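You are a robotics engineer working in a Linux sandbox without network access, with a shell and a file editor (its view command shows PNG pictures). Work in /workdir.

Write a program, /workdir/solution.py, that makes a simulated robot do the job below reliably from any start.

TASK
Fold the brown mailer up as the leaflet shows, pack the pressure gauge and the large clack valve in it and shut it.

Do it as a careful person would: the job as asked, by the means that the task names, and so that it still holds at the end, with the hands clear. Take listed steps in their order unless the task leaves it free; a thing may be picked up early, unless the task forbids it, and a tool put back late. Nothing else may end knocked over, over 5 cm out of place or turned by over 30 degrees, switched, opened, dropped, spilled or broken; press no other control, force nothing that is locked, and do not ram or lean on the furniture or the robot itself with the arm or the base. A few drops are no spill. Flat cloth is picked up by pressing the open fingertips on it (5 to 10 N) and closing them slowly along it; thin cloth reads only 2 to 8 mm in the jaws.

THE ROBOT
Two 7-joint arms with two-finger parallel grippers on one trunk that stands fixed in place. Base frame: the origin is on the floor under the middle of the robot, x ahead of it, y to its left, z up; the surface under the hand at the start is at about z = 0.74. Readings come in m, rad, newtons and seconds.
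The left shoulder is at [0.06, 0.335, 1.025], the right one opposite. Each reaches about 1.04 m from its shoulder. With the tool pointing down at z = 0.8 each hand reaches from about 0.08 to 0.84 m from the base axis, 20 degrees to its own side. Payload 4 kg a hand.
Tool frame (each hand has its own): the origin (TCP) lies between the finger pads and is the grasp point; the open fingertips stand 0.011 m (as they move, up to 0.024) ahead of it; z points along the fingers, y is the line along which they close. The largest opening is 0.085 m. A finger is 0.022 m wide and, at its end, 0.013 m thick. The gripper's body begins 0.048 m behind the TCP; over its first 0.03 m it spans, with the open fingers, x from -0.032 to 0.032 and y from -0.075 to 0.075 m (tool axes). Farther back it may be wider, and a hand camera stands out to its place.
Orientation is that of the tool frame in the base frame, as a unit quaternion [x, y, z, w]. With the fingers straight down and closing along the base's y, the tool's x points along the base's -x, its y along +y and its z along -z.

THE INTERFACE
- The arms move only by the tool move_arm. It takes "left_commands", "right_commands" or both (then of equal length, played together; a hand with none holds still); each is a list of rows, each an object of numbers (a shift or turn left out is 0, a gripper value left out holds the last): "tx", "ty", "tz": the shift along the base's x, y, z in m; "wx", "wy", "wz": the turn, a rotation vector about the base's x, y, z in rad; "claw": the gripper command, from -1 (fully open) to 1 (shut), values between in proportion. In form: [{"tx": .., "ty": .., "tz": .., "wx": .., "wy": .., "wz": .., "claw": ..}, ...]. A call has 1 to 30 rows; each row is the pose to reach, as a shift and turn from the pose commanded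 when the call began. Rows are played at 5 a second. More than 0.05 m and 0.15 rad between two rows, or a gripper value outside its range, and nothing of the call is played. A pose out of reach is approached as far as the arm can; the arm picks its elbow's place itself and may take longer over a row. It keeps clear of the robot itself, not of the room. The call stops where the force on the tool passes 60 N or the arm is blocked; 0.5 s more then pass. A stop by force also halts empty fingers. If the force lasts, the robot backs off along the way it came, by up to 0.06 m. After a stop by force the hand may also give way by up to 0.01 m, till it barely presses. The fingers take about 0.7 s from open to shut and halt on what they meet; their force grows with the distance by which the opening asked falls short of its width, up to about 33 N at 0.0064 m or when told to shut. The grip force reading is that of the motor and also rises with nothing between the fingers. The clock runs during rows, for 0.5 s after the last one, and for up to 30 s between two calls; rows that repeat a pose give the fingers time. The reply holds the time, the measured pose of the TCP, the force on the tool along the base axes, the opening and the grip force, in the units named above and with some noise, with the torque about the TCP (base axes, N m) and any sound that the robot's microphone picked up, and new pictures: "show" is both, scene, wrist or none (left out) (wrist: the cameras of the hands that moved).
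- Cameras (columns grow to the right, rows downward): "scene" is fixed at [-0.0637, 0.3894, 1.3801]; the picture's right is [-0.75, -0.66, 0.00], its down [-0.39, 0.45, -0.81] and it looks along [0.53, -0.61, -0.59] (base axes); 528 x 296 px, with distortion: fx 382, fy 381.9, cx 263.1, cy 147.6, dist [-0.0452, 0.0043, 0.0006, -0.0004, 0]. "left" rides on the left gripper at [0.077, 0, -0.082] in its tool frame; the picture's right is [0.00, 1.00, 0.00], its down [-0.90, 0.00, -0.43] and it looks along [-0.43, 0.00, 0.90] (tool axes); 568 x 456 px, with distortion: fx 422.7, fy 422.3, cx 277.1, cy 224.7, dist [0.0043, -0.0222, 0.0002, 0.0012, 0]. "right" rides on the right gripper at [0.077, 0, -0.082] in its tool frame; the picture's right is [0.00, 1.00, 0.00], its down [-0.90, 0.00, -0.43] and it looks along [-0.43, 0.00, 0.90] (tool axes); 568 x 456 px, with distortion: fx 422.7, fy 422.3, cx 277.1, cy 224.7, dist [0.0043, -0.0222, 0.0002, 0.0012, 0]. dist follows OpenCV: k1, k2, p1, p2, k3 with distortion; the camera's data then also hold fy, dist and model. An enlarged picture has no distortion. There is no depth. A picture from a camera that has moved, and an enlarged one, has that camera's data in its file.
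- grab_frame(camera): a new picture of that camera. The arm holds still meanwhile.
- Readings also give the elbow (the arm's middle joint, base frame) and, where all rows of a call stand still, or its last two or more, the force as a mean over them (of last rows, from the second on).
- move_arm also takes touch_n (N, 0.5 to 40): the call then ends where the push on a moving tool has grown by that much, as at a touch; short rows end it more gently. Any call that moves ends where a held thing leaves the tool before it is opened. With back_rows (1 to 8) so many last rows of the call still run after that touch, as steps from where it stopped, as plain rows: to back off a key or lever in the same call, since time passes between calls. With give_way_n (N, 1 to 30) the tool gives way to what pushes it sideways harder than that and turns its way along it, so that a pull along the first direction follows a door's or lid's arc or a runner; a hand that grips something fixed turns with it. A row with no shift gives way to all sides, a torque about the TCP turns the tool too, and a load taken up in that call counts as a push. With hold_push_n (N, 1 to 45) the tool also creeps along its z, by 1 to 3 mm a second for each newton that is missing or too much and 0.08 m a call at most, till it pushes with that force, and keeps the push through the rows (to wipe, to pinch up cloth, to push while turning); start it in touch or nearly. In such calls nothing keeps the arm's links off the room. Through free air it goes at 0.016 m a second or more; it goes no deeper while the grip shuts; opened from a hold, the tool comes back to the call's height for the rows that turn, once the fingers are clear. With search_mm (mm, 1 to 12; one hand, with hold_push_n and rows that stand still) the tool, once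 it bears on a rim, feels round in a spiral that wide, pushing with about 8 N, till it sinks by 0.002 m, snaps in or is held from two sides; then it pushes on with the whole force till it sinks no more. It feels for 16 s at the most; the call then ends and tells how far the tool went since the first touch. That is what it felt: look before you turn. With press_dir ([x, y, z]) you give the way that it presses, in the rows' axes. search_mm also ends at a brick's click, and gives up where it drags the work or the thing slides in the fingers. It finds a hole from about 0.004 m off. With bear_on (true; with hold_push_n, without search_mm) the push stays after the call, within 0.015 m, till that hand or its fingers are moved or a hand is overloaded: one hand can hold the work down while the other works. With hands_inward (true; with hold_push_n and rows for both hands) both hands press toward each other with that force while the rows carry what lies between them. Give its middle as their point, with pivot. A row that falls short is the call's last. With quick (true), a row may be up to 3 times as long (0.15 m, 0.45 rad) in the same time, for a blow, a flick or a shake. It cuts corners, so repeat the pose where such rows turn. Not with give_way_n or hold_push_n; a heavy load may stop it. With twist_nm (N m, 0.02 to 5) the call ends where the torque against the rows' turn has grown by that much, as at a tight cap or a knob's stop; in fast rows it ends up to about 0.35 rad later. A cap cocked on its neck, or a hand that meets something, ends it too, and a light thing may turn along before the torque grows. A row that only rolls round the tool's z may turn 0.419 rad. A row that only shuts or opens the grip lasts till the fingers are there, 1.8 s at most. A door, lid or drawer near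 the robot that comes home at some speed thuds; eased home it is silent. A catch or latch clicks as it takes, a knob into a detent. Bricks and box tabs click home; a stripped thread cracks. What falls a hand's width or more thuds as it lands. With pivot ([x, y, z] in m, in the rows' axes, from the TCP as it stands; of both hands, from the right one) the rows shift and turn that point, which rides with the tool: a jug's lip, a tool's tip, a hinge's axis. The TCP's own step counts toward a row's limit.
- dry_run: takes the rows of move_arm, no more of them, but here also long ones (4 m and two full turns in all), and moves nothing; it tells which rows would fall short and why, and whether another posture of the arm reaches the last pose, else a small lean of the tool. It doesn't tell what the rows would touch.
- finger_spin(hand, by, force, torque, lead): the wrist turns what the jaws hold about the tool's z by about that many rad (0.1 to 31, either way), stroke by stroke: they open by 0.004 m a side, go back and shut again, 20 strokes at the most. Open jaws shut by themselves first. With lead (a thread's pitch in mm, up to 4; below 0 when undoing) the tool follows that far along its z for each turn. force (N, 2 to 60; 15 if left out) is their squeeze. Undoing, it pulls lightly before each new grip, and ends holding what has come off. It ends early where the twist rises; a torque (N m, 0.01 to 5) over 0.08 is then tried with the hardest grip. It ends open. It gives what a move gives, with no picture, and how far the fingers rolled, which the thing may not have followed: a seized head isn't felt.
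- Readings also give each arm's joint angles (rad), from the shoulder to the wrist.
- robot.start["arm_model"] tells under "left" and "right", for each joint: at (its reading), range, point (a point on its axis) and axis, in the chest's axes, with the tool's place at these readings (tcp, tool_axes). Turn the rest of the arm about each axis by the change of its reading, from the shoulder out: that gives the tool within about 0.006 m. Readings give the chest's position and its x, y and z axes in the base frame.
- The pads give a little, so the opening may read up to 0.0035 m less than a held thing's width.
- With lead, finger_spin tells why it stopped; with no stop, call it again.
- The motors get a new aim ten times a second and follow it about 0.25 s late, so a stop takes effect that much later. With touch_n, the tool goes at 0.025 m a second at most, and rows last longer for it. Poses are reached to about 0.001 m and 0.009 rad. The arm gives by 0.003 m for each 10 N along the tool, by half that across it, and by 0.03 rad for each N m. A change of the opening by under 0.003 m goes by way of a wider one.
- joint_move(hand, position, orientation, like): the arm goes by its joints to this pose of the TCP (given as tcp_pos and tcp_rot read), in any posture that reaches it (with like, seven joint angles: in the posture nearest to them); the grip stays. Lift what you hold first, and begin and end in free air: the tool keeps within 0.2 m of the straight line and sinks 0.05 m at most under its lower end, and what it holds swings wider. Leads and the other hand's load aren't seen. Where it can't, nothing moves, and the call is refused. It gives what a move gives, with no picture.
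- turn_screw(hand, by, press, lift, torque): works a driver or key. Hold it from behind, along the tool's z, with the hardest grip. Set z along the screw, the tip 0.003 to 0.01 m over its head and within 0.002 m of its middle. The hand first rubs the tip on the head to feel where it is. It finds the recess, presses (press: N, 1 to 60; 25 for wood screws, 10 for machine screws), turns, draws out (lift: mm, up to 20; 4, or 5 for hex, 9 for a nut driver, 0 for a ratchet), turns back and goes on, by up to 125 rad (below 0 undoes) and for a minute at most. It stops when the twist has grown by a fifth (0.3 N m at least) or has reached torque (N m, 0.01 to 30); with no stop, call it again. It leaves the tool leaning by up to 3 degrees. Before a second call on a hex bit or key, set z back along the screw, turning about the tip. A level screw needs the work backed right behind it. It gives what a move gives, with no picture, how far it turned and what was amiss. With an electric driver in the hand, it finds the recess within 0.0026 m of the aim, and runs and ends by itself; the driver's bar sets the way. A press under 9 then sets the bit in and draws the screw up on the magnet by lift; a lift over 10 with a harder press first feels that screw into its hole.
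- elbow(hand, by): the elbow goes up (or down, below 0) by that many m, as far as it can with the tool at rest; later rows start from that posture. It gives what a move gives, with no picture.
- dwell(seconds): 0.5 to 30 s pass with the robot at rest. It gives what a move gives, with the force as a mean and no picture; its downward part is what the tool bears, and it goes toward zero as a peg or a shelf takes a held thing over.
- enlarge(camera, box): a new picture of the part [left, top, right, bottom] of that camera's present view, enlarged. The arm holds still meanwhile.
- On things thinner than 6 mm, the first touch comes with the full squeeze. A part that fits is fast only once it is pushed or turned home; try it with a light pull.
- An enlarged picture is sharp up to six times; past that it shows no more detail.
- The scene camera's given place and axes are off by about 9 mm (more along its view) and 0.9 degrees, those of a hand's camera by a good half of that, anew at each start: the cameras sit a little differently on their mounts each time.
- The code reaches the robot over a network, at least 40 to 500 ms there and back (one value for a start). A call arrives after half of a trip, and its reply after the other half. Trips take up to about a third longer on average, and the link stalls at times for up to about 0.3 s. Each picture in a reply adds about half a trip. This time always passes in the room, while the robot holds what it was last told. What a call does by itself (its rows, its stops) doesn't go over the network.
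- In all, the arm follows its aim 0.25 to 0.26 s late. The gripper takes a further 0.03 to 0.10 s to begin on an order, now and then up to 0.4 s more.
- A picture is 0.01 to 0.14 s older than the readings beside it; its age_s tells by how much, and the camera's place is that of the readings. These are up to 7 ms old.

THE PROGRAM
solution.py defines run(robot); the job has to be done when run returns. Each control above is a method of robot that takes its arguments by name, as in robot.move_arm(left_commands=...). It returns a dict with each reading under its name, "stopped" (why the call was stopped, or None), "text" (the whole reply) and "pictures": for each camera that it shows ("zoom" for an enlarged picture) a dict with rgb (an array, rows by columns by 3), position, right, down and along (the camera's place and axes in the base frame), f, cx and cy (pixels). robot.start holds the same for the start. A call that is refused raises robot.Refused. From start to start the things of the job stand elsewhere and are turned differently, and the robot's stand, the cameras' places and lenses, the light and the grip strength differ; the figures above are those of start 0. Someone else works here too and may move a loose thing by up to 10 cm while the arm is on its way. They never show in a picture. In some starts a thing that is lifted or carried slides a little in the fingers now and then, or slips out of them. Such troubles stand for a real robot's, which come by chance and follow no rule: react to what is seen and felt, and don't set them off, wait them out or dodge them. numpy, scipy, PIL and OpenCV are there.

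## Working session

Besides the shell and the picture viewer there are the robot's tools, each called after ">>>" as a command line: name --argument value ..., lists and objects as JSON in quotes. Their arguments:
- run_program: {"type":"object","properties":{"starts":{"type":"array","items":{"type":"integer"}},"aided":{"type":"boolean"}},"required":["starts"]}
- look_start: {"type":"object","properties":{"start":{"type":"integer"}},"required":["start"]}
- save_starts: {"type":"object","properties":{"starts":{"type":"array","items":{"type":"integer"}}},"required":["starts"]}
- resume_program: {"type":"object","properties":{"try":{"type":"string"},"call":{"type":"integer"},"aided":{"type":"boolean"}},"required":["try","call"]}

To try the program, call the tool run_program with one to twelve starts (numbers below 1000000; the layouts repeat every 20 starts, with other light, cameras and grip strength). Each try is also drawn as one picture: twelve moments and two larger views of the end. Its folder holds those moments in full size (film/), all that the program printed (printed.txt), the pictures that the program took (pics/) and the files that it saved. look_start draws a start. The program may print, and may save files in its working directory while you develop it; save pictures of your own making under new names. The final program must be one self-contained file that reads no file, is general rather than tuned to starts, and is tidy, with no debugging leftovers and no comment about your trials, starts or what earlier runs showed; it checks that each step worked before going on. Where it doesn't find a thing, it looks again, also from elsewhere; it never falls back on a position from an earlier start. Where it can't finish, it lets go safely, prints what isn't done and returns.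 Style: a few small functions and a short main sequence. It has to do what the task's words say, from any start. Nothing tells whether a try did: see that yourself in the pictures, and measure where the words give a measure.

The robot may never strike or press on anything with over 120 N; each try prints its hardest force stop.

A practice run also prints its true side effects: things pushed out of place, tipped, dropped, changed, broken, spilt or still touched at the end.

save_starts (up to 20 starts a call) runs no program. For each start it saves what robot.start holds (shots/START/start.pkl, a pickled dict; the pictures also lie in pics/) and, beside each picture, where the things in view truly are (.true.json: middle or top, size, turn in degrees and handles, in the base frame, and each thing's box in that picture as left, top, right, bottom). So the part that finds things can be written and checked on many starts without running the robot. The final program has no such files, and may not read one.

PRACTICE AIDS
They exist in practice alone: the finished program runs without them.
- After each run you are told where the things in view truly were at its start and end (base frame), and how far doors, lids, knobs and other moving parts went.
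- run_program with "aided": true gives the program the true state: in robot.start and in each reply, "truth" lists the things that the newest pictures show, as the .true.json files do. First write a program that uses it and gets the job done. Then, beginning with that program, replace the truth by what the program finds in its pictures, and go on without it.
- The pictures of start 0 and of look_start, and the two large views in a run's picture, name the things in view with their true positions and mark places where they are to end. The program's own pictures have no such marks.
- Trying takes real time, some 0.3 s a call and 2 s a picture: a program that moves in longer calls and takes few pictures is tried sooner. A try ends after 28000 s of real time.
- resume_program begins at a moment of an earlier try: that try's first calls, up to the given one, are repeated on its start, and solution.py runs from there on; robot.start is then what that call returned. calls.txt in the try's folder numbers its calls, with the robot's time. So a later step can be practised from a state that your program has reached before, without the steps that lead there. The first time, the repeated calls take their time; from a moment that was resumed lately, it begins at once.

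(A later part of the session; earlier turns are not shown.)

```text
truly, at the end (base frame, m): brown mailer middle [0.385, -0.127, 0.741], turned -90.0 degrees; brown mailer left wall top middle [0.385, -0.047, 0.803], turned to 83.5 degrees (shut 90.0, open 0.0); brown mailer left lid wing middle [0.386, -0.054, 0.778], turned to 89.1 degrees (shut 90.0, open 0.0); brown mailer left outer wall middle [0.385, -0.043, 0.772], turned to 89.6 degrees (shut 90.0, open 0.0); brown mailer left inner wall middle [0.385, -0.05, 0.774], turned to 95.8 degrees (shut 90.0, open 0.0); brown mailer left front ear middle [0.354, -0.047, 0.772], turned to 89.4 degrees (shut 90.0, open 0.0); brown mailer lid middle [0.386, -0.127, 0.801], turned to 90.8 degrees (shut 90.0, open 0.0); brown mailer tuck flap middle [0.336, -0.127, 0.772], turned to 88.6 degrees (shut 90.0, open 0.0); brown mailer back wall middle [0.436, -0.127, 0.772], turned to 91.3 degrees (shut 90.0, open 0.0); brown mailer front wall middle [0.332, -0.127, 0.772], turned to 85.7 degrees (shut 90.0, open 0.0); brown mailer right wall top middle [0.385, -0.207, 0.803], turned to 89.8 degrees (shut 90.0, open 0.0); brown mailer right front ear middle [0.354, -0.207, 0.772], turned to 89.4 degrees (shut 90.0, open 0.0); brown mailer right outer wall middle [0.385, -0.21, 0.772], turned to 89.5 degrees (shut 90.0, open 0.0); brown mailer right inner wall middle [0.385, -0.203, 0.773], turned to 89.5 degrees (shut 90.0, open 0.0); green t-shirt middle [0.407, -0.559, 0.773]; whistle disc middle [0.409, 0.393, 0.758], turned -90.0 degrees
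truly, parts that move: brown mailer left lid wing turns from 90 (shut) to 0 (open) degrees: 0 at the start, 0 to 172 on the way, 89.1 at the end; brown mailer right back ear turns from 90 (shut) to 0 (open) degrees: 0 at the start, -28 to 150.9 on the way, 89.4 at the end; brown mailer right outer wall turns from 90 (shut) to 0 (open) degrees: -0 at the start, -0 to 90.3 on the way, 89.5 at the end; brown mailer right wall top turns from 90 (shut) to 0 (open) degrees: -0 at the start, -1.1 to 97.4 on the way, 89.8 at the end; brown mailer right inner wall turns from 90 (shut) to 0 (open) degrees: -0 at the start, -0 to 99.3 on the way, 89.5 at the end; brown mailer right lid wing turns from 90 (shut) to 0 (open) degrees: 0 at the start, 0 to 154 on the way, 89.1 at the end; brown mailer tuck flap turns from 90 (shut) to 0 (open) degrees: -0 at the start, -0 to 112.7 on the way, 88.6 at the end; brown mailer back wall turns from 90 (shut) to 0 (open) degrees: -0 at the start, -0 to 148.4 on the way, 91.3 at the end
The mailer is folded, packed and shut.

start 69: the program ran to its end; ended at 819 s after 312 calls; force stops 0; side effects: none; picture: runs/070_start69/film.png
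truly, at the start (base frame, m): brown mailer middle [0.44, -0.117, 0.741], turned 144.0 degrees; pressure gauge middle [0.433, 0.112, 0.748], turned -154.0 degrees; brown mailer inside top [0.438, -0.12, 0.743], turned 144.0 degrees; large clack valve middle [0.519, 0.014, 0.749], turned 178.0 degrees; brown mailer left back ear middle [0.475, -0.243, 0.741], turned to 0.0 degrees (shut 90.0, open 0.0); whistle bowl middle [0.577, 0.245, 0.799], turned -90.0 degrees; brown mailer left outer wall middle [0.532, -0.185, 0.741], turned to -0.0 degrees (shut 90.0, open 0.0); brown mailer left wall top middle [0.559, -0.205, 0.741], turned to -0.0 degrees (shut 90.0, open 0.0); brown mailer left lid wing middle [0.419, -0.304, 0.741], turned to 0.0 degrees (shut 90.0, open 0.0); brown mailer left inner wall middle [0.586, -0.224, 0.741], turned to -0.0 degrees (shut 90.0, open 0.0); whistle disc middle [0.509, 0.243, 0.758], turned -90.0 degrees; brown mailer back wall middle [0.391, -0.183, 0.741], turned to -0.0 degrees (shut 90.0, open 0.0); whistle bell middle [0.583, 0.315, 0.773], turned -90.0 degrees; copper washer middle [0.513, 0.3, 0.759], turned -90.0 degrees; brown mailer lid middle [0.344, -0.248, 0.741], turned to -0.0 degrees (shut 90.0, open 0.0); brown mailer left front ear middle [0.57, -0.113, 0.741], turned to -0.0 degrees (shut 90.0, open 0.0)
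truly, at the end (base frame, m): brown mailer left wall top middle [0.437, -0.047, 0.803], turned to 86.5 degrees (shut 90.0, open 0.0); brown mailer left outer wall middle [0.437, -0.043, 0.772], turned to 89.5 degrees (shut 90.0, open 0.0); brown mailer left lid wing middle [0.438, -0.055, 0.778], turned to 91.5 degrees (shut 90.0, open 0.0); brown mailer left inner wall middle [0.437, -0.05, 0.773], turned to 92.8 degrees (shut 90.0, open 0.0); brown mailer left front ear middle [0.406, -0.046, 0.772], turned to 89.4 degrees (shut 90.0, open 0.0); brown mailer lid middle [0.435, -0.127, 0.801], turned to 90.8 degrees (shut 90.0, open 0.0); brown mailer back wall middle [0.485, -0.128, 0.772], turned to 91.3 degrees (shut 90.0, open 0.0); brown mailer tuck flap middle [0.386, -0.125, 0.772], turned to 88.6 degrees (shut 90.0, open 0.0); brown mailer front wall middle [0.381, -0.125, 0.772], turned to 85.7 degrees (shut 90.0, open 0.0); brown mailer right wall top middle [0.432, -0.207, 0.803], turned to 87.9 degrees (shut 90.0, open 0.0); brown mailer right front ear middle [0.401, -0.206, 0.772], turned to 89.4 degrees (shut 90.0, open 0.0); brown mailer right outer wall middle [0.432, -0.21, 0.772], turned to 89.5 degrees (shut 90.0, open 0.0); brown mailer right inner wall middle [0.432, -0.203, 0.773], turned to 91.4 degrees (shut 90.0, open 0.0); whistle disc middle [0.509, 0.243, 0.758], turned -90.0 degrees; whistle bowl middle [0.577, 0.245, 0.799], turned -90.0 degrees; whistle bell middle [0.583, 0.315, 0.773], turned -90.0 degrees
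truly, parts that move: brown mailer left back ear turns from 90 (shut) to 0 (open) degrees: 0 at the start, -27.8 to 147.1 on the way, 89.5 at the end; brown mailer left outer wall turns from 90 (shut) to 0 (open) degrees: -0 at the start, -0.5 to 90.4 on the way, 89.5 at the end; brown mailer left wall top turns from 90 (shut) to 0 (open) degrees: -0 at the start, -1.1 to 97.7 on the way, 86.5 at the end; brown mailer left lid wing turns from 90 (shut) to 0 (open) degrees: 0 at the start, 0 to 172 on the way, 91.5 at the end; brown mailer left inner wall turns from 90 (shut) to 0 (open) degrees: -0 at the start, -0 to 102.4 on the way, 92.8 at the end; brown mailer back wall turns from 90 (shut) to 0 (open) degrees: -0 at the start, -0.1 to 148.3 on the way, 91.3 at the end; brown mailer lid turns from 90 (shut) to 0 (open) degrees: -0 at the start, -1.2 to 90.9 on the way, 90.8 at the end; brown mailer left front ear turns from 90 (shut) to 0 (open) degrees: -0 at the start, -27.5 to 150.1 on the way, 89.4 at the end
The mailer is folded, packed and shut.

start 70: the program ran to its end; ended at 836 s after 277 calls; force stops 0; side effects: none; picture: runs/070_start70/film.png
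truly, at the start (base frame, m): brown mailer middle [0.492, -0.15, 0.741], turned -96.0 degrees; pressure gauge middle [0.338, 0.173, 0.748], turned 37.0 degrees; brown mailer inside top [0.496, -0.151, 0.743], turned -96.0 degrees; large clack valve middle [0.559, 0.204, 0.749], turned -147.0 degrees; brown mailer right outer wall middle [0.481, -0.264, 0.741], turned to -0.0 degrees (shut 90.0, open 0.0); brown mailer right back ear middle [0.562, -0.26, 0.741], turned to 0.0 degrees (shut 90.0, open 0.0); brown mailer back wall middle [0.574, -0.158, 0.741], turned to -0.0 degrees (shut 90.0, open 0.0); brown mailer right wall top middle [0.478, -0.297, 0.741], turned to -0.0 degrees (shut 90.0, open 0.0); brown mailer right front ear middle [0.402, -0.244, 0.741], turned to -0.0 degrees (shut 90.0, open 0.0); brown mailer front wall middle [0.411, -0.142, 0.741], turned to 0.0 degrees (shut 90.0, open 0.0); brown mailer right inner wall middle [0.475, -0.33, 0.741], turned to -0.0 degrees (shut 90.0, open 0.0); brown mailer right lid wing middle [0.645, -0.26, 0.741], turned to 0.0 degrees (shut 90.0, open 0.0); brown mailer lid middle [0.654, -0.166, 0.741], turned to -0.0 degrees (shut 90.0, open 0.0); brown mailer left outer wall middle [0.503, -0.037, 0.741], turned to -0.0 degrees (shut 90.0, open 0.0); brown mailer left back ear middle [0.582, -0.056, 0.741], turned to 0.0 degrees (shut 90.0, open 0.0); brown mailer left front ear middle [0.422, -0.04, 0.741], turned to -0.0 degrees (shut 90.0, open 0.0)
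truly, at the end (base frame, m): brown mailer middle [0.433, -0.119, 0.741], turned -92.0 degrees; brown mailer left wall top middle [0.436, -0.039, 0.803], turned to 82.3 degrees (shut 90.0, open 0.0); brown mailer left lid wing middle [0.437, -0.047, 0.779], turned to 90.8 degrees (shut 90.0, open 0.0); brown mailer left outer wall middle [0.436, -0.036, 0.772], turned to 89.6 degrees (shut 90.0, open 0.0); brown mailer left inner wall middle [0.436, -0.043, 0.774], turned to 97.0 degrees (shut 90.0, open 0.0); brown mailer left front ear middle [0.405, -0.038, 0.772], turned to 89.4 degrees (shut 90.0, open 0.0); brown mailer lid middle [0.433, -0.119, 0.801], turned to 90.2 degrees (shut 90.0, open 0.0); brown mailer tuck flap middle [0.384, -0.117, 0.773], turned to 89.2 degrees (shut 90.0, open 0.0); brown mailer back wall middle [0.484, -0.121, 0.772], turned to 91.3 degrees (shut 90.0, open 0.0); brown mailer front wall middle [0.379, -0.117, 0.772], turned to 86.0 degrees (shut 90.0, open 0.0); brown mailer right wall top middle [0.43, -0.199, 0.803], turned to 85.9 degrees (shut 90.0, open 0.0); brown mailer right front ear middle [0.399, -0.198, 0.772], turned to 89.4 degrees (shut 90.0, open 0.0); brown mailer right lid wing middle [0.431, -0.191, 0.779], turned to 89.0 degrees (shut 90.0, open 0.0); brown mailer right outer wall middle [0.429, -0.202, 0.772], turned to 89.6 degrees (shut 90.0, open 0.0); brown mailer right inner wall middle [0.43, -0.195, 0.773], turned to 93.4 degrees (shut 90.0, open 0.0); green t-shirt middle [0.507, -0.559, 0.773]
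truly, parts that move: brown mailer right outer wall turns from 90 (shut) to 0 (open) degrees: -0 at the start, -0.1 to 90.4 on the way, 89.6 at the end; brown mailer right back ear turns from 90 (shut) to 0 (open) degrees: 0 at the start, -26.2 to 153.3 on the way, 89.4 at the end; brown mailer back wall turns from 90 (shut) to 0 (open) degrees: -0 at the start, -0 to 147.4 on the way, 91.3 at the end; brown mailer right wall top turns from 90 (shut) to 0 (open) degrees: -0 at the start, -1.5 to 97.6 on the way, 85.9 at the end; brown mailer right front ear turns from 90 (shut) to 0 (open) degrees: -0 at the start, -27.9 to 150.9 on the way, 89.4 at the end; brown mailer front wall turns from 90 (shut) to 0 (open) degrees: 0 at the start, -0.1 to 146.8 on the way, 86 at the end; brown mailer right inner wall turns from 90 (shut) to 0 (open) degrees: -0 at the start, -0 to 104.6 on the way, 93.4 at the end; brown mailer right lid wing turns from 90 (shut) to 0 (open) degrees: 0 at the start, -0.1 to 152.3 on the way, 89 at the end
The mailer is folded, packed and shut.

start 71: the program ran to its end; ended at 711 s after 281 calls; force stops 0; side effects: none; picture: runs/070_start71/film.png
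truly, at the start (base frame, m): brown mailer middle [0.488, -0.144, 0.741], turned -133.0 degrees; pressure gauge middle [0.561, 0.157, 0.748], turned -107.0 degrees; brown mailer inside top [0.491, -0.147, 0.743], turned -133.0 degrees; large clack valve middle [0.509, 0.282, 0.749], turned -173.0 degrees; whistle bowl middle [0.577, 0.395, 0.799], turned -90.0 degrees; whistle disc middle [0.509, 0.393, 0.758], turned -90.0 degrees; copper washer middle [0.513, 0.45, 0.759], turned -90.0 degrees; whistle bell middle [0.583, 0.465, 0.773], turned -90.0 degrees; brown mailer right back ear middle [0.477, -0.274, 0.741], turned to 0.0 degrees (shut 90.0, open 0.0); brown mailer back wall middle [0.548, -0.2, 0.741], turned to -0.0 degrees (shut 90.0, open 0.0); brown mailer right outer wall middle [0.41, -0.227, 0.741], turned to -0.0 degrees (shut 90.0, open 0.0); brown mailer right lid wing middle [0.542, -0.324, 0.741], turned to 0.0 degrees (shut 90.0, open 0.0); brown mailer right wall top middle [0.387, -0.251, 0.741], turned to -0.0 degrees (shut 90.0, open 0.0); brown mailer lid middle [0.607, -0.255, 0.741], turned to -0.0 degrees (shut 90.0, open 0.0); brown mailer right inner wall middle [0.364, -0.275, 0.741], turned to -0.0 degrees (shut 90.0, open 0.0); valve bonnet middle [0.513, 0.515, 0.768], turned -90.0 degrees
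truly, at the end (base frame, m): brown mailer middle [0.429, -0.125, 0.741], turned -91.0 degrees; brown mailer left wall top middle [0.431, -0.045, 0.803], turned to 83.8 degrees (shut 90.0, open 0.0); brown mailer left lid wing middle [0.431, -0.053, 0.779], turned to 89.1 degrees (shut 90.0, open 0.0); brown mailer left outer wall middle [0.431, -0.042, 0.772], turned to 89.6 degrees (shut 90.0, open 0.0); brown mailer left inner wall middle [0.431, -0.049, 0.774], turned to 95.5 degrees (shut 90.0, open 0.0); brown mailer left front ear middle [0.4, -0.045, 0.772], turned to 89.4 degrees (shut 90.0, open 0.0); brown mailer lid middle [0.429, -0.125, 0.801], turned to 90.4 degrees (shut 90.0, open 0.0); brown mailer tuck flap middle [0.38, -0.124, 0.773], turned to 89.0 degrees (shut 90.0, open 0.0); brown mailer front wall middle [0.376, -0.124, 0.772], turned to 85.9 degrees (shut 90.0, open 0.0); brown mailer back wall middle [0.48, -0.126, 0.772], turned to 91.3 degrees (shut 90.0, open 0.0); brown mailer right wall top middle [0.428, -0.206, 0.802], turned to 92.7 degrees (shut 90.0, open 0.0); brown mailer right front ear middle [0.397, -0.205, 0.772], turned to 89.4 degrees (shut 90.0, open 0.0); brown mailer right outer wall middle [0.428, -0.209, 0.772], turned to 89.6 degrees (shut 90.0, open 0.0); brown mailer right inner wall middle [0.428, -0.202, 0.773], turned to 86.6 degrees (shut 90.0, open 0.0); green t-shirt middle [0.507, -0.559, 0.773]; whistle disc middle [0.509, 0.393, 0.758], turned -90.0 degrees
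truly, parts that move: brown mailer right back ear turns from 90 (shut) to 0 (open) degrees: 0 at the start, -27 to 154.5 on the way, 89.4 at the end; brown mailer back wall turns from 90 (shut) to 0 (open) degrees: -0 at the start, -0.1 to 147.6 on the way, 91.3 at the end; brown mailer right outer wall turns from 90 (shut) to 0 (open) degrees: -0 at the start, -0 to 90.4 on the way, 89.6 at the end; brown mailer right lid wing turns from 90 (shut) to 0 (open) degrees: 0 at the start, 0 to 156.7 on the way, 90.9 at the end; brown mailer right wall top turns from 90 (shut) to 0 (open) degrees: -0 at the start, -1.1 to 97.7 on the way, 92.7 at the end; brown mailer lid turns from 90 (shut) to 0 (open) degrees: -0 at the start, -0.7 to 90.5 on the way, 90.4 at the end; brown mailer right inner wall turns from 90 (shut) to 0 (open) degrees: -0 at the start, -0 to 110 on the way, 86.6 at the end; brown mailer right front ear turns from 90 (shut) to 0 (open) degrees: -0 at the start, -27.9 to 149.6 on the way, 89.4 at the end
The mailer is folded, packed and shut.

start 72: the program ran to its end; ended at 754 s after 304 calls; force stops 0; side effects: none; picture: runs/070_start72/film.png
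truly, at the start (base frame, m): brown mailer middle [0.452, -0.174, 0.741], turned -1.0 degrees; pressure gauge middle [0.456, 0.136, 0.748], turned 130.0 degrees; brown mailer inside top [0.452, -0.17, 0.743], turned -1.0 degrees; large clack valve middle [0.314, 0.161, 0.749], turned -113.0 degrees; whistle bowl middle [0.477, 0.295, 0.799], turned -90.0 degrees; brown mailer tuck flap middle [0.458, 0.065, 0.741], turned to -0.0 degrees (shut 90.0, open 0.0); whistle disc middle [0.409, 0.293, 0.758], turned -90.0 degrees; whistle bell middle [0.483, 0.365, 0.773], turned -90.0 degrees; brown mailer right front ear middle [0.553, -0.257, 0.741], turned to -0.0 degrees (shut 90.0, open 0.0); copper washer middle [0.413, 0.35, 0.759], turned -90.0 degrees; brown mailer front wall middle [0.45, -0.256, 0.741], turned to 0.0 degrees (shut 90.0, open 0.0); brown mailer right lid wing middle [0.55, -0.014, 0.741], turned to 0.0 degrees (shut 90.0, open 0.0); brown mailer lid middle [0.456, -0.012, 0.741], turned to -0.0 degrees (shut 90.0, open 0.0); brown mailer right outer wall middle [0.566, -0.177, 0.741], turned to -0.0 degrees (shut 90.0, open 0.0); spacer sleeve middle [0.483, 0.43, 0.771], turned -90.0 degrees; brown mailer right wall top middle [0.6, -0.177, 0.741], turned to -0.0 degrees (shut 90.0, open 0.0)
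truly, at the end (base frame, m): brown mailer middle [0.383, -0.125, 0.741], turned -91.0 degrees; pressure gauge middle [0.367, -0.161, 0.751], turned -90.0 degrees; large clack valve middle [0.374, -0.102, 0.752], turned 179.0 degrees; brown mailer tuck flap middle [0.339, -0.124, 0.883], turned to 26.6 degrees (shut 90.0, open 0.0); brown mailer left lid wing middle [0.384, -0.054, 0.823], turned to 91.0 degrees (shut 90.0, open 0.0); brown mailer left wall top middle [0.385, -0.045, 0.803], turned to 87.7 degrees (shut 90.0, open 0.0); brown mailer lid middle [0.398, -0.126, 0.839], turned to 42.5 degrees (shut 90.0, open 0.0); brown mailer left outer wall middle [0.385, -0.042, 0.772], turned to 89.5 degrees (shut 90.0, open 0.0); brown mailer left inner wall middle [0.385, -0.049, 0.773], turned to 91.7 degrees (shut 90.0, open 0.0); brown mailer left front ear middle [0.353, -0.045, 0.772], turned to 89.4 degrees (shut 90.0, open 0.0); brown mailer right front ear middle [0.349, -0.205, 0.772], turned to 89.4 degrees (shut 90.0, open 0.0); brown mailer right outer wall middle [0.381, -0.209, 0.772], turned to 89.5 degrees (shut 90.0, open 0.0); brown mailer right inner wall middle [0.381, -0.202, 0.773], turned to 90.7 degrees (shut 90.0, open 0.0); brown mailer front wall middle [0.329, -0.124, 0.772], turned to 85.2 degrees (shut 90.0, open 0.0); brown mailer back wall middle [0.434, -0.127, 0.772], turned to 91.3 degrees (shut 90.0, open 0.0); whistle bowl middle [0.477, 0.295, 0.799], turned -90.0 degrees
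truly, parts that move: brown mailer tuck flap turns from 90 (shut) to 0 (open) degrees: -0 at the start, -0 to 107 on the way, 26.6 at the end; brown mailer right front ear turns from 90 (shut) to 0 (open) degrees: -0 at the start, -26.3 to 151.8 on the way, 89.4 at the end; brown mailer front wall turns from 90 (shut) to 0 (open) degrees: 0 at the start, -0.1 to 145.9 on the way, 85.2 at the end; brown mailer right lid wing turns from 90 (shut) to 0 (open) degrees: 0 at the start, -0.1 to 153.8 on the way, 89 at the end; brown mailer lid turns from 90 (shut) to 0 (open) degrees: -0 at the start, -1 to 82.1 on the way, 42.5 at the end; brown mailer right outer wall turns from 90 (shut) to 0 (open) degrees: -0 at the start, -0 to 90.4 on the way, 89.5 at the end; brown mailer right wall top turns from 90 (shut) to 0 (open) degrees: -0 at the start, -1.5 to 96.2 on the way, 88.6 at the end; brown mailer right inner wall turns from 90 (shut) to 0 (open) degrees: -0 at the start, -0 to 98.7 on the way, 90.7 at the end
Trouble: shutting the lid. Not done: shut the mailer

start 73: the program ran to its end; ended at 747 s after 295 calls; force stops 0; side effects: none; picture: runs/070_start73/film.png
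truly, at the start (base frame, m): brown mailer middle [0.322, -0.256, 0.741], turned -76.0 degrees; pressure gauge middle [0.383, 0.017, 0.748], turned 147.0 degrees; brown mailer inside top [0.326, -0.255, 0.743], turned -76.0 degrees; large clack valve middle [0.477, -0.002, 0.749], turned -37.0 degrees; brown mailer right inner wall middle [0.367, -0.431, 0.741], turned to -0.0 degrees (shut 90.0, open 0.0); green t-shirt middle [0.407, -0.709, 0.773]; brown mailer right lid wing middle [0.503, -0.307, 0.741], turned to 0.0 degrees (shut 90.0, open 0.0); brown mailer right back ear middle [0.426, -0.335, 0.741], turned to 0.0 degrees (shut 90.0, open 0.0); brown mailer right wall top middle [0.359, -0.399, 0.741], turned to -0.0 degrees (shut 90.0, open 0.0); brown mailer right outer wall middle [0.351, -0.366, 0.741], turned to -0.0 degrees (shut 90.0, open 0.0); brown mailer left lid wing middle [0.456, -0.124, 0.741], turned to 0.0 degrees (shut 90.0, open 0.0); whistle bowl middle [0.477, 0.245, 0.799], turned -90.0 degrees; brown mailer tuck flap middle [0.554, -0.197, 0.741], turned to -0.0 degrees (shut 90.0, open 0.0); mailer leaflet middle [0.783, -0.241, 0.873], turned -91.0 degrees; brown mailer left back ear middle [0.375, -0.137, 0.741], turned to 0.0 degrees (shut 90.0, open 0.0); brown mailer lid middle [0.48, -0.216, 0.741], turned to -0.0 degrees (shut 90.0, open 0.0)
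truly, at the end (base frame, m): brown mailer middle [0.4, -0.132, 0.741], turned -92.0 degrees; brown mailer left wall top middle [0.403, -0.052, 0.803], turned to 88.9 degrees (shut 90.0, open 0.0); brown mailer left outer wall middle [0.403, -0.049, 0.772], turned to 89.5 degrees (shut 90.0, open 0.0); brown mailer left lid wing middle [0.403, -0.061, 0.778], turned to 91.7 degrees (shut 90.0, open 0.0); brown mailer left inner wall middle [0.402, -0.056, 0.773], turned to 90.5 degrees (shut 90.0, open 0.0); brown mailer left front ear middle [0.372, -0.051, 0.772], turned to 89.4 degrees (shut 90.0, open 0.0); brown mailer lid middle [0.4, -0.132, 0.8], turned to 91.3 degrees (shut 90.0, open 0.0); brown mailer back wall middle [0.451, -0.134, 0.772], turned to 91.3 degrees (shut 90.0, open 0.0); brown mailer tuck flap middle [0.351, -0.13, 0.771], turned to 88.2 degrees (shut 90.0, open 0.0); brown mailer front wall middle [0.346, -0.13, 0.772], turned to 86.0 degrees (shut 90.0, open 0.0); brown mailer right wall top middle [0.397, -0.212, 0.803], turned to 89.1 degrees (shut 90.0, open 0.0); brown mailer right front ear middle [0.366, -0.211, 0.772], turned to 89.4 degrees (shut 90.0, open 0.0); brown mailer right outer wall middle [0.397, -0.216, 0.772], turned to 89.5 degrees (shut 90.0, open 0.0); brown mailer right inner wall middle [0.397, -0.208, 0.773], turned to 90.3 degrees (shut 90.0, open 0.0); whistle bowl middle [0.477, 0.245, 0.799], turned -90.0 degrees; whistle disc middle [0.409, 0.243, 0.758], turned -90.0 degrees
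truly, parts that move: brown mailer right inner wall turns from 90 (shut) to 0 (open) degrees: -0 at the start, -0.4 to 99.2 on the way, 90.3 at the end; brown mailer right lid wing turns from 90 (shut) to 0 (open) degrees: 0 at the start, 0 to 154.7 on the way, 89.4 at the end; brown mailer right back ear turns from 90 (shut) to 0 (open) degrees: 0 at the start, -27.8 to 151 on the way, 89.4 at the end; brown mailer right wall top turns from 90 (shut) to 0 (open) degrees: -0 at the start, -1.3 to 97.7 on the way, 89.1 at the end; brown mailer right outer wall turns from 90 (shut) to 0 (open) degrees: -0 at the start, -0.1 to 90.4 on the way, 89.5 at the end; brown mailer left lid wing turns from 90 (shut) to 0 (open) degrees: 0 at the start, 0 to 172 on the way, 91.7 at the end; brown mailer tuck flap turns from 90 (shut) to 0 (open) degrees: -0 at the start, -0 to 114.7 on the way, 88.2 at the end; brown mailer left back ear turns from 90 (shut) to 0 (open) degrees: 0 at the start, -27.8 to 150.1 on the way, 89.5 at the end
The mailer is folded, packed and shut.

start 74: the program ran to its end; ended at 770 s after 306 calls; force stops 0; side effects: none; picture: runs/070_start74/film.png
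truly, at the start (base frame, m): brown mailer middle [0.494, -0.077, 0.741], turned 164.0 degrees; pressure gauge middle [0.422, 0.115, 0.748], turned -173.0 degrees; brown mailer inside top [0.493, -0.081, 0.743], turned 164.0 degrees; large clack valve middle [0.507, 0.274, 0.749], turned 156.0 degrees; brown mailer back wall middle [0.471, -0.156, 0.741], turned to -0.0 degrees (shut 90.0, open 0.0); brown mailer left back ear middle [0.569, -0.184, 0.741], turned to 0.0 degrees (shut 90.0, open 0.0); brown mailer left outer wall middle [0.603, -0.11, 0.741], turned to -0.0 degrees (shut 90.0, open 0.0); whistle bowl middle [0.527, 0.395, 0.799], turned -90.0 degrees; brown mailer left wall top middle [0.636, -0.119, 0.741], turned to -0.0 degrees (shut 90.0, open 0.0); brown mailer left lid wing middle [0.538, -0.26, 0.741], turned to 0.0 degrees (shut 90.0, open 0.0); brown mailer lid middle [0.448, -0.233, 0.741], turned to -0.0 degrees (shut 90.0, open 0.0); whistle disc middle [0.459, 0.393, 0.758], turned -90.0 degrees; brown mailer front wall middle [0.517, 0.001, 0.741], turned to 0.0 degrees (shut 90.0, open 0.0); brown mailer left front ear middle [0.615, -0.029, 0.741], turned to -0.0 degrees (shut 90.0, open 0.0); brown mailer left inner wall middle [0.667, -0.129, 0.741], turned to -0.0 degrees (shut 90.0, open 0.0); brown mailer right back ear middle [0.373, -0.126, 0.741], turned to 0.0 degrees (shut 90.0, open 0.0)
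truly, at the end (base frame, m): brown mailer middle [0.43, -0.13, 0.741], turned -90.0 degrees; brown mailer left wall top middle [0.431, -0.05, 0.803], turned to 83.3 degrees (shut 90.0, open 0.0); brown mailer left lid wing middle [0.431, -0.058, 0.779], turned to 89.7 degrees (shut 90.0, open 0.0); brown mailer left outer wall middle [0.431, -0.046, 0.772], turned to 89.6 degrees (shut 90.0, open 0.0); brown mailer left inner wall middle [0.431, -0.054, 0.774], turned to 96.0 degrees (shut 90.0, open 0.0); brown mailer lid middle [0.43, -0.13, 0.801], turned to 90.0 degrees (shut 90.0, open 0.0); brown mailer tuck flap middle [0.381, -0.13, 0.773], turned to 89.4 degrees (shut 90.0, open 0.0); brown mailer front wall middle [0.377, -0.13, 0.772], turned to 86.7 degrees (shut 90.0, open 0.0); brown mailer back wall middle [0.481, -0.13, 0.772], turned to 91.3 degrees (shut 90.0, open 0.0); brown mailer right wall top middle [0.43, -0.21, 0.803], turned to 88.0 degrees (shut 90.0, open 0.0); brown mailer right front ear middle [0.399, -0.21, 0.772], turned to 89.4 degrees (shut 90.0, open 0.0); brown mailer right outer wall middle [0.43, -0.214, 0.772], turned to 89.5 degrees (shut 90.0, open 0.0); brown mailer right inner wall middle [0.43, -0.206, 0.773], turned to 91.3 degrees (shut 90.0, open 0.0); green t-shirt middle [0.457, -0.559, 0.773]; whistle bowl middle [0.527, 0.395, 0.799], turned -90.0 degrees; mailer leaflet middle [0.83, -0.062, 0.873], turned -89.0 degrees
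truly, parts that move: brown mailer back wall turns from 90 (shut) to 0 (open) degrees: -0 at the start, -0.1 to 148.1 on the way, 91.3 at the end; brown mailer left back ear turns from 90 (shut) to 0 (open) degrees: 0 at the start, -27.8 to 152.6 on the way, 89.5 at the end; brown mailer left outer wall turns from 90 (shut) to 0 (open) degrees: -0 at the start, -0.5 to 90.4 on the way, 89.6 at the end; brown mailer left wall top turns from 90 (shut) to 0 (open) degrees: -0 at the start, -1.5 to 98.3 on the way, 83.3 at the end; brown mailer left lid wing turns from 90 (shut) to 0 (open) degrees: 0 at the start, 0 to 172 on the way, 89.7 at the end; brown mailer lid turns from 90 (shut) to 0 (open) degrees: -0 at the start, -1 to 90.1 on the way, 90 at the end; brown mailer front wall turns from 90 (shut) to 0 (open) degrees: 0 at the start, -0.1 to 146.9 on the way, 86.7 at the end; brown mailer left front ear turns from 90 (shut) to 0 (open) degrees: -0 at the start, -27.9 to 151.7 on the way, 89.4 at the end
The mailer is folded, packed and shut.
```

```bash
cd /workdir; python3 dev/summ.py '070_*' | head -60; cat dev/log.py; python3 dev/log.py 070_start72 'fold_flaps|shut_lid'
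```

```text
070_start63: park[26] slide[40] cb[56] 14 rf[72] 87 rb[94] 87/87/0 ears[118] 72/62/85/86/85/84 sq[143] 88/88 bend[159] 13/3/13/2 pinch[166] 75/75 sides[168] 86/88/92/95/12/12 latch[173] off4,3,0 86/86/85/95/90/89 pack[199] off-8,0,0 wing[236] 172/0 wing[241] 172/155 tuck[247] off1,5,1 54/3 nudge[253] off2,6,0 88/90 shut[259] 90/89/86
070_start64: park[26] park[43] slide[57] cb[92] 14 rf[108] 87 rb[130] 87/87/0 ears[154] 71/59/85/87/85/86 sq[179] 88/88 bend[195] 12/4/10/2 pinch[202] 73/76 sides[204] 86/88/96/96/13/10 latch[210] 86/86/86/94/90/90 pack[235] off-8,0,0 wing[273] 172/0 wing[278] 172/158 tuck[284] off0,5,1 54/3 nudge[290] off1,6,0 92/91 shut[296] 90/90/86
070_start65: park[26] slide[40] cb[56] 14 rf[72] 87 rb[94] 86/87/0 ears[118] 71/58/86/87/85/84 sq[143] 88/88 bend[159] 13/4/13/2 pinch[166] 72/77 sides[168] 86/88/94/95/13/12 latch[175] off4,3,0 86/86/86/94/89/90 pack[201] off-7,-1,0 wing[237] 172/0 wing[242] 172/155 tuck[248] off0,5,1 56/3 nudge[254] off0,6,0 92/89 shut[260] 91/88/86
070_start66: park[26] slide[40] cb[57] 14 rf[73] 87 rb[95] 87/87/0 ears[119] 70/58/84/88/87/87 sq[144] 87/88 bend[160] 12/2/12/1 pinch[167] 75/77 sides[169] 86/88/93/94/12/11 latch[174] off4,3,0 86/86/86/93/84/96 pack[201] wing[240] 172/0 wing[245] 172/154 tuck[251] off1,4,1 56/3 nudge[257] off2,6,0 90/90 shut[263] 90/89/86
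070_start67: park[26] slide[40] cb[63] 14 rf[79] 87 rb[101] 87/86/0 ears[125] 71/59/86/87/85/87 sq[150] 88/88 bend[166] 14/3/13/3 pinch[173] 75/76 sides[175] 86/87/94/95/12/12 latch[181] 86/86/84/95/88/91 pack[205] off-6,0,0 wing[241] 172/0 wing[246] 172/158 tuck[252] off1,7,1 55/3 nudge[258] off2,8,1 90/92 shut[264] 91/88/86
070_start68: slide[23] cb[37] 14 rf[53] off0,5,1 86 rb[75] 86/87/0 ears[99] 71/59/85/86/85/86 sq[124] 87/88 bend[140] 13/2/13/3 pinch[147] 78/75 sides[149] 86/88/97/95/13/12 latch[155] 86/86/83/96/90/89 pack[181] off-6,1,0 wing[220] off-1,5,0 172/0 wing[225] 172/154 tuck[231] off0,5,1 55/3 nudge[237] off1,5,0 88/89 shut[243] 91/89/86
070_start69: park[26] park[43] slide[57] cb[90] 14 rf[106] 87 rb[128] 87/87/0 ears[152] 71/66/85/84/85/86 sq[177] 87/88 bend[193] 12/3/14/3 pinch[200] 77/78 sides[202] 86/88/94/94/13/13 latch[208] 86/86/86/93/88/91 pack[234] off-6,0,0 wing[272] 172/0 wing[277] 172/156 tuck[283] off1,5,1 55/3 nudge[289] off2,7,0 92/90 shut[295] 91/89/86
070_start70: slide[23] cb[56] 15 rf[72] 87 rb[94] 87/86/0 ears[118] 71/60/85/86/86/88 sq[143] 88/87 bend[159] 13/2/13/2 pinch[166] 75/75 sides[168] 86/87/91/92/11/12 latch[173] 86/86/82/97/86/94 pack[198] off-7,-1,0 wing[236] 172/0 wing[241] 172/152 tuck[247] off-1,4,0 55/3 nudge[253] off0,5,0 91/89 shut[259] 90/89/86
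070_start71: slide[23] cb[46] 15 rf[62] 87 rb[84] 87/86/1 ears[108] 71/58/85/86/85/88 sq[133] 88/87 bend[149] 14/3/13/2 pinch[156] 75/76 sides[158] 86/87/95/96/13/13 latch[164] 86/86/84/96/93/86 pack[189] off-7,0,0 wing[240] off1,5,1 172/0 wing[245] 172/157 tuck[251] 54/3 nudge[257] off2,4,0 88/91 shut[263] 90/89/86
070_start72: park[26] park[43] slide[57] cb[77] 14 rf[93] off1,5,1 86 rb[115] 86/88/0 ears[139] 70/66/84/83/86/87 sq[164] 87/88 bend[180] 13/1/12/1 pinch[187] 76/77 sides[189] 85/88/91/93/11/13 latch[194] 85/85/88/92/89/90 pack[222] off-7,0,0 wing[260] 172/0 wing[265] 172/154 tuck[271] 56/3 nudge[277] off1,5,0 91/89 shut[283] f22 42/27/85
070_start73: park[26] park[43] slide[57] cb[74] 14 rf[90] 87 rb[112] 87/87/0 ears[136] 71/62/85/85/85/86 sq[161] 88/88 bend[177] 11/0/11/0 pinch[184] 74/75 sides[186] 86/88/96/96/12/12 latch[192] off4,3,0 86/86/89/90/89/90 pack[217] off-5,-1,0 wing[253] off-1,5,0 172/0 wing[258] 172/155 tuck[264] off0,5,1 57/3 nudge[270] off1,6,0 92/90 shut[276] 91/88/86
070_start74: park[26] slide[40] cb[69] 14 rf[99] 87 rb[121] 87/87/1 ears[145] 71/59/86/87/86/86 sq[170] 88/88 bend[186] 12/1/13/1 pinch[193] 77/76 sides[195] 87/88/97/97/11/11 latch[201] 87/86/83/96/88/91 pack[226] off-5,0,0 wing[264] off0,6,0 172/0 wing[269] 172/154 tuck[275] off1,5,1 53/3 nudge[281] off2,6,0 90/89 shut[287] 90/89/87
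"""log.py RUN(e.g. 061_start3) [regex on stack] : prints the calls of a shim log"""
import sys,pickle,glob,re,numpy as np
exec(open('/workdir/src/a_core.py').read())
SH={'front wall':'F','back wall':'B','lid':'L','tuck flap':'T'}
for sd in ('left','right'):
    for k,v in {'front ear':'fe','back ear':'be','outer wall':'o','wall top':'t','inner wall':'i','lid wing':'w'}.items(): SH[sd+' '+k]=sd[0]+v
SKIP=('until_done','send','play','paths','path','go','shift','call','<lambda>','<genexpr>','<listcomp>','look_at_mailer')
def load(run):
    L,notes=pickle.load(open(glob.glob('/workdir/runs/'+run)[0]+'/log.pkl','rb')); A={}; TH={}
    for n,e in enumerate(L):
        for v in e['pictures'].values():
            if v['rgb'].ndim<3: v['rgb']=cv2.imdecode(v['rgb'],1)
        T={x['name']:x for x in e.get('truth') or []}; TH.update(T); e['T']=T; e['TH']=dict(TH); e['n']=n+1
        e['fresh']={SH[k[13:]]:x['now'] for k,x in T.items() if k[13:] in SH}; A.update(e['fresh']); e['A']=dict(A)
        e['tag']='/'.join(x for x in e['stack'] if x.split(':')[0] not in SKIP)
        e['true']=true_box(T,A); e['after']=L[n+1]['notes'] if n+1<len(L) else notes
    return L
def true_box(T,A):
    P={'front wall':(0,-51.5),'back wall':(0,51.5),'left outer wall':(-83.5,0),'right outer wall':(83.5,0)}
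    if abs(A.get('B',0))<1: P.update({'lid':(0,112.4),'tuck flap':(0,212)})
    if abs(A.get('lo',0))<1 and abs(A.get('ro',0))<1: P.update({'left inner wall':(-151.15,0),'right inner wall':(151.15,0)})
    a=[];b=[];yaw=None
    if 'brown mailer' in T: a.append((0,0)); b.append(T['brown mailer']['centre'][:2]); yaw=T['brown mailer']['yaw']
    for k,v in P.items():
        if 'brown mailer '+k in T: a.append(v); b.append(T['brown mailer '+k]['pivot'][:2])
    if len(a)<2 and yaw is None: return None
    a=np.array(a)@[1,1j]; b=1000*np.array(b)@[1,1j]
    r=np.sum((b-b.mean())*np.conj(a-a.mean()))+(1e4*np.exp(1j*np.radians(yaw)) if yaw is not None else 0); r/=abs(r); c=b.mean()-r*a.mean()
    return vec(c.real,c.imag,np.degrees(np.angle(r)))
def rel(box,p):
    d=turn(z=-box[2]).apply((p-box)*LEVEL); d[2]=(p[2]-box[2]+180)%360-180; return d
def extra(e):
    x=[l for l in e['text'].split('\n') if l and not l.startswith(('time','left_','right_','chest','left joints','right joints','stopped in','hardest press','stops so far','pictures'))]
    st=e['stopped'] or ''
    return ('' if not st else ' STOP '+('touch' if 'changed by as much' in st else st[11:75]))+(' TEXT '+' '.join(x)[:150].replace('out of reach, approached as far as the arm can','OOR') if x else '')
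def pose(e,h):
    ax=turn(z=e['box'][2]).inv(); R=Rot.from_quat(e[h+'_tcp_rot']); g=1000*e[h+'_finger_gap']; p=1000*vec(*e[h+'_tcp_pos'])-TABLE*UP
    return ax.apply(p+R.apply(tip(g))-e['box']*LEVEL),ax.apply(e[h+'_ft_force']),g,(ax.apply(p-e['want'][h][0]) if h in e['want'] else None)
def line(e,prev=None,keys=None):
    o='%d t%.0f %s'%(e['n'],e['time'],e['tag'] if prev is None else e['tag'].split('/')[-1] if prev['tag'].split(':')[0]==e['tag'].split(':')[0] else e['tag'])
    for h in (e['want'] or HANDS):
        p,f,g,d=pose(e,h); o+=' %s %.0f,%.0f,%.1f g%.1f f%.0f,%.0f,%.0f'%(h[0].upper(),*p,g,*f)
        if d is not None and norm(d)>2: o+=' e%.0f,%.0f,%.0f'%tuple(d)
    o+=' |'+''.join(' %s=%.0f'%(k,v) for k,v in e['fresh'].items() if (k in keys if keys else prev is None and abs(v)>1.5 or prev is not None and abs(v-prev['A'].get(k,0))>1.5))
    if e['true'] is not None:
        d=rel(e['box'],e['true'])
        if norm(d)>1.5: o+=' box%.0f,%.0f,%.1f'%tuple(d)
    for k,v in e['after']:
        if k=='fit': o+=' FIT %.2f'%v[1]+(' err %.1f,%.1f,%.1f'%tuple(rel(e['true'],v[0])) if e['true'] is not None else '')
        if k=='find':
            t=e['TH'].get('large clack valve' if 'valve' in v[0] else v[0]); o+=' FIND %s %.2f'%(v[0][:5],v[1])
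            if t and v[2] is not None: o+=' off %.0f,%.0f'%(norm(v[2][:2]-1000*vec(*t['centre'][:2])),(v[3]-t['yaw']+90)%180-90)
    return (o+extra(e)).replace('-0,','0,').replace('-0 ','0 ')
if __name__=='__main__':
    L=load(sys.argv[1]); pat=sys.argv[2] if len(sys.argv)>2 else '.'; prev=None
    for e in L:
        ok=(eval('%d in range(%s)'%(e['n'],pat.replace('-',','))) if re.fullmatch(r'\d+-\d+',pat) else re.search(pat,e['tag']+extra(e)+(' FIT' if e['after'] else '')))
        if ok: print(line(e,prev,sys.argv[3].split() if len(sys.argv)>3 else None)); prev=e
254 t625 fold_flaps:1005/locate:527/look:482 L -170,-40,210.8 g41.0 f0,1,0 R 165,-40,220.2 g85.3 f-1,0,0 | lt=88 rt=89 lfe=89 lo=90 rfe=89 li=92 ro=90 ri=90 box-7,0,0.0
255 t626 look:483 L -169,-40,219.8 g85.3 f0,0,-1 R 170,-40,220.5 g85.3 f1,1,0 | box-7,0,0.0
256 t627 look:484 L -169,-40,219.8 g85.3 f0,1,0 R 170,-40,220.6 g85.3 f0,0,0 | box-7,0,0.0 FIT 0.96 err -0.5,-1.0,0.0 FIT 0.96 err -0.5,-1.0,0.0 FIT 0.96 err -0.5,-1.0,0.0
257 t632 fold_flaps:1006 L -193,20,173.6 g45.2 f0,0,-1 R 118,62,188.9 g45.2 f0,1,0 |
258 t634 fold_flaps:1008 R 55,61,124.0 g45.2 f0,1,1 |
259 t635 fold_flaps:1009 R 51,61,121.6 g2.5 f1,1,0 | L=5 box0,4,-0.0
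260 t638 fold_wing:974 L -105,113,108.7 g60.4 f0,1,0 | box0,4,-0.2
261 t642 fold_wing:975 L -52,63,108.4 g60.4 f-2,-1,0 e-2,0,1 | lw=136 box1,4,0.6
262 t644 fold_wing:977 L -50,59,106.7 g6.6 f2,0,0 | lw=172 box0,4,-0.0
263 t646 fold_flaps:1013 R 53,61,122.6 g29.8 f0,1,0 | box0,5,0.8
264 t647 fold_flaps:1014 R 138,62,208.5 g29.8 f-1,0,0 | box0,4,0.8
265 t649 fold_wing:974 R 105,113,107.8 g60.0 f0,1,-1 | box0,4,0.9
266 t653 fold_wing:975 R 50,62,106.6 g60.0 f3,0,-1 | rw=135 box-1,4,0.6
267 t658 fold_wing:977 R 50,54,105.0 g17.2 f0,3,1 | rw=154 box0,3,0.6
268 t659 leave_wing:981 R 50,54,105.0 g17.2 f0,2,1 | box0,3,0.6
269 t660 leave_wing:982 R 53,45,108.3 g50.2 f0,-1,0 | rw=123 box0,5,1.0
270 t662 leave_wing:983 R 144,35,159.6 g50.2 f0,0,0 | rw=89 box1,5,1.0
271 t666 fold_tuck:998 R 45,105,248.6 g0.1 f0,0,-1 | box1,5,1.0
272 t673 fold_tuck:999 R 106,41,243.5 g0.1 f0,1,0 | T=56 box0,4,0.5
273 t674 fold_tuck:999 R 190,29,244.0 g0.1 f-1,0,-1 | box0,4,0.5
274 t675 leave_wing:981 L -51,58,107.0 g16.6 f0,0,1 | lw=156 L=1 box1,5,-0.2
275 t676 leave_wing:982 L -54,46,110.7 g50.1 f0,-1,1 | lw=120 box2,5,-0.3
276 t678 leave_wing:983 L -145,36,159.8 g50.2 f1,-1,0 | lw=104 box1,5,-0.3
277 t684 square_left_wing:991 L -26,25,118.4 g0.2 f0,0,0 | box1,5,-0.3
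278 t687 square_left_wing:992 L -36,-37,160.4 g0.2 f0,-1,-1 | lw=91 box1,5,-0.3
279 t689 fold_flaps:1020 L -170,-41,200.5 g0.2 f0,0,0 | box1,5,-0.2
280 t690 look:482 L -171,-41,206.8 g0.2 f0,0,-1 R 190,29,243.7 g0.1 f-1,0,-1 | box1,5,-0.2
281 t692 look:483 L -171,-40,220.4 g85.3 f0,1,0 R 170,-42,219.4 g85.3 f0,-1,0 | box1,5,-0.2
282 t692 look:484 L -171,-40,220.4 g85.3 f0,1,0 R 170,-42,219.6 g85.3 f0,0,0 | box1,5,-0.2 FIT 0.99 err -0.9,-0.9,-0.2 FIT 0.99 err -0.9,-0.9,-0.2 FIT 0.99 err -0.8,-0.9,-0.2
283 t700 shut_lid:1042/hold:204 L -128,-10,181.9 g30.1 f0,0,0 |
284 t704 hold:204 L -88,-13,71.7 g30.1 f-1,1,0 e-2,2,0 |
285 t706 hold:205 L -87,-15,62.3 g30.1 f0,0,0 e-1,0,8 | STOP touch
286 t708 hold:207 L -85,-14,61.9 g30.8 f-2,-3,17 | box1,1,0.2
287 t710 shut_lid:1043 R 160,2,250.1 g85.3 f0,1,0 | box1,1,0.2
288 t712 start_lid:1034 R 31,66,211.7 g42.4 f0,0,1 | box1,1,0.0
289 t718 start_lid:1035 R 33,9,132.4 g55.2 f1,7,1 e1,4,2 | T=107 L=10 box2,-1,-1.1
290 t723 shut_lid:1045 R 32,-20,97.2 g60.3 f5,-2,22 e0,2,12 | T=104 L=41 box3,-1,-1.7
291 t725 shut_lid:1047 R 31,-31,91.7 g77.1 f2,-4,19 e0,1,10 | T=73 L=59 box2,-1,-1.1
292 t726 shut_lid:1049 R 31,-49,87.3 g87.4 f3,1,19 e-1,3,10 | T=46 L=62 box2,-1,-1.1
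293 t728 shut_lid:1051 R 31,-50,83.4 g86.0 f-1,-1,7 e-1,9,22 | L=64 box3,-1,-1.7 STOP touch
294 t735 dwell:200 L -86,-13,61.5 g31.3 f-3,-1,18 R 31,-50,83.5 g86.0 f0,-2,6 | box3,-1,-1.7
295 t738 shut_lid:1054 R 31,-62,71.7 g85.8 f-2,-2,4 | T=3 L=82 box2,0,-1.0
296 t741 shut_lid:1055 R 200,-61,247.9 g85.2 f1,0,-1 e0,0,-2 | L=42 T=27 B=91 box3,0,-1.2
297 t742 release:212 L -87,-13,95.9 g30.4 f0,0,0 e-2,0,-10 | box3,0,-1.2
298 t743 release:214 L -116,-14,136.4 g29.8 f0,-1,0 | box3,0,-1.2
299 t747 shut_lid:1057 L -149,1,171.0 g85.4 f0,1,0 | box3,0,-1.2
300 t748 shut_lid:1058 L -149,1,171.0 g85.4 f0,0,1 | box3,0,-1.2
```

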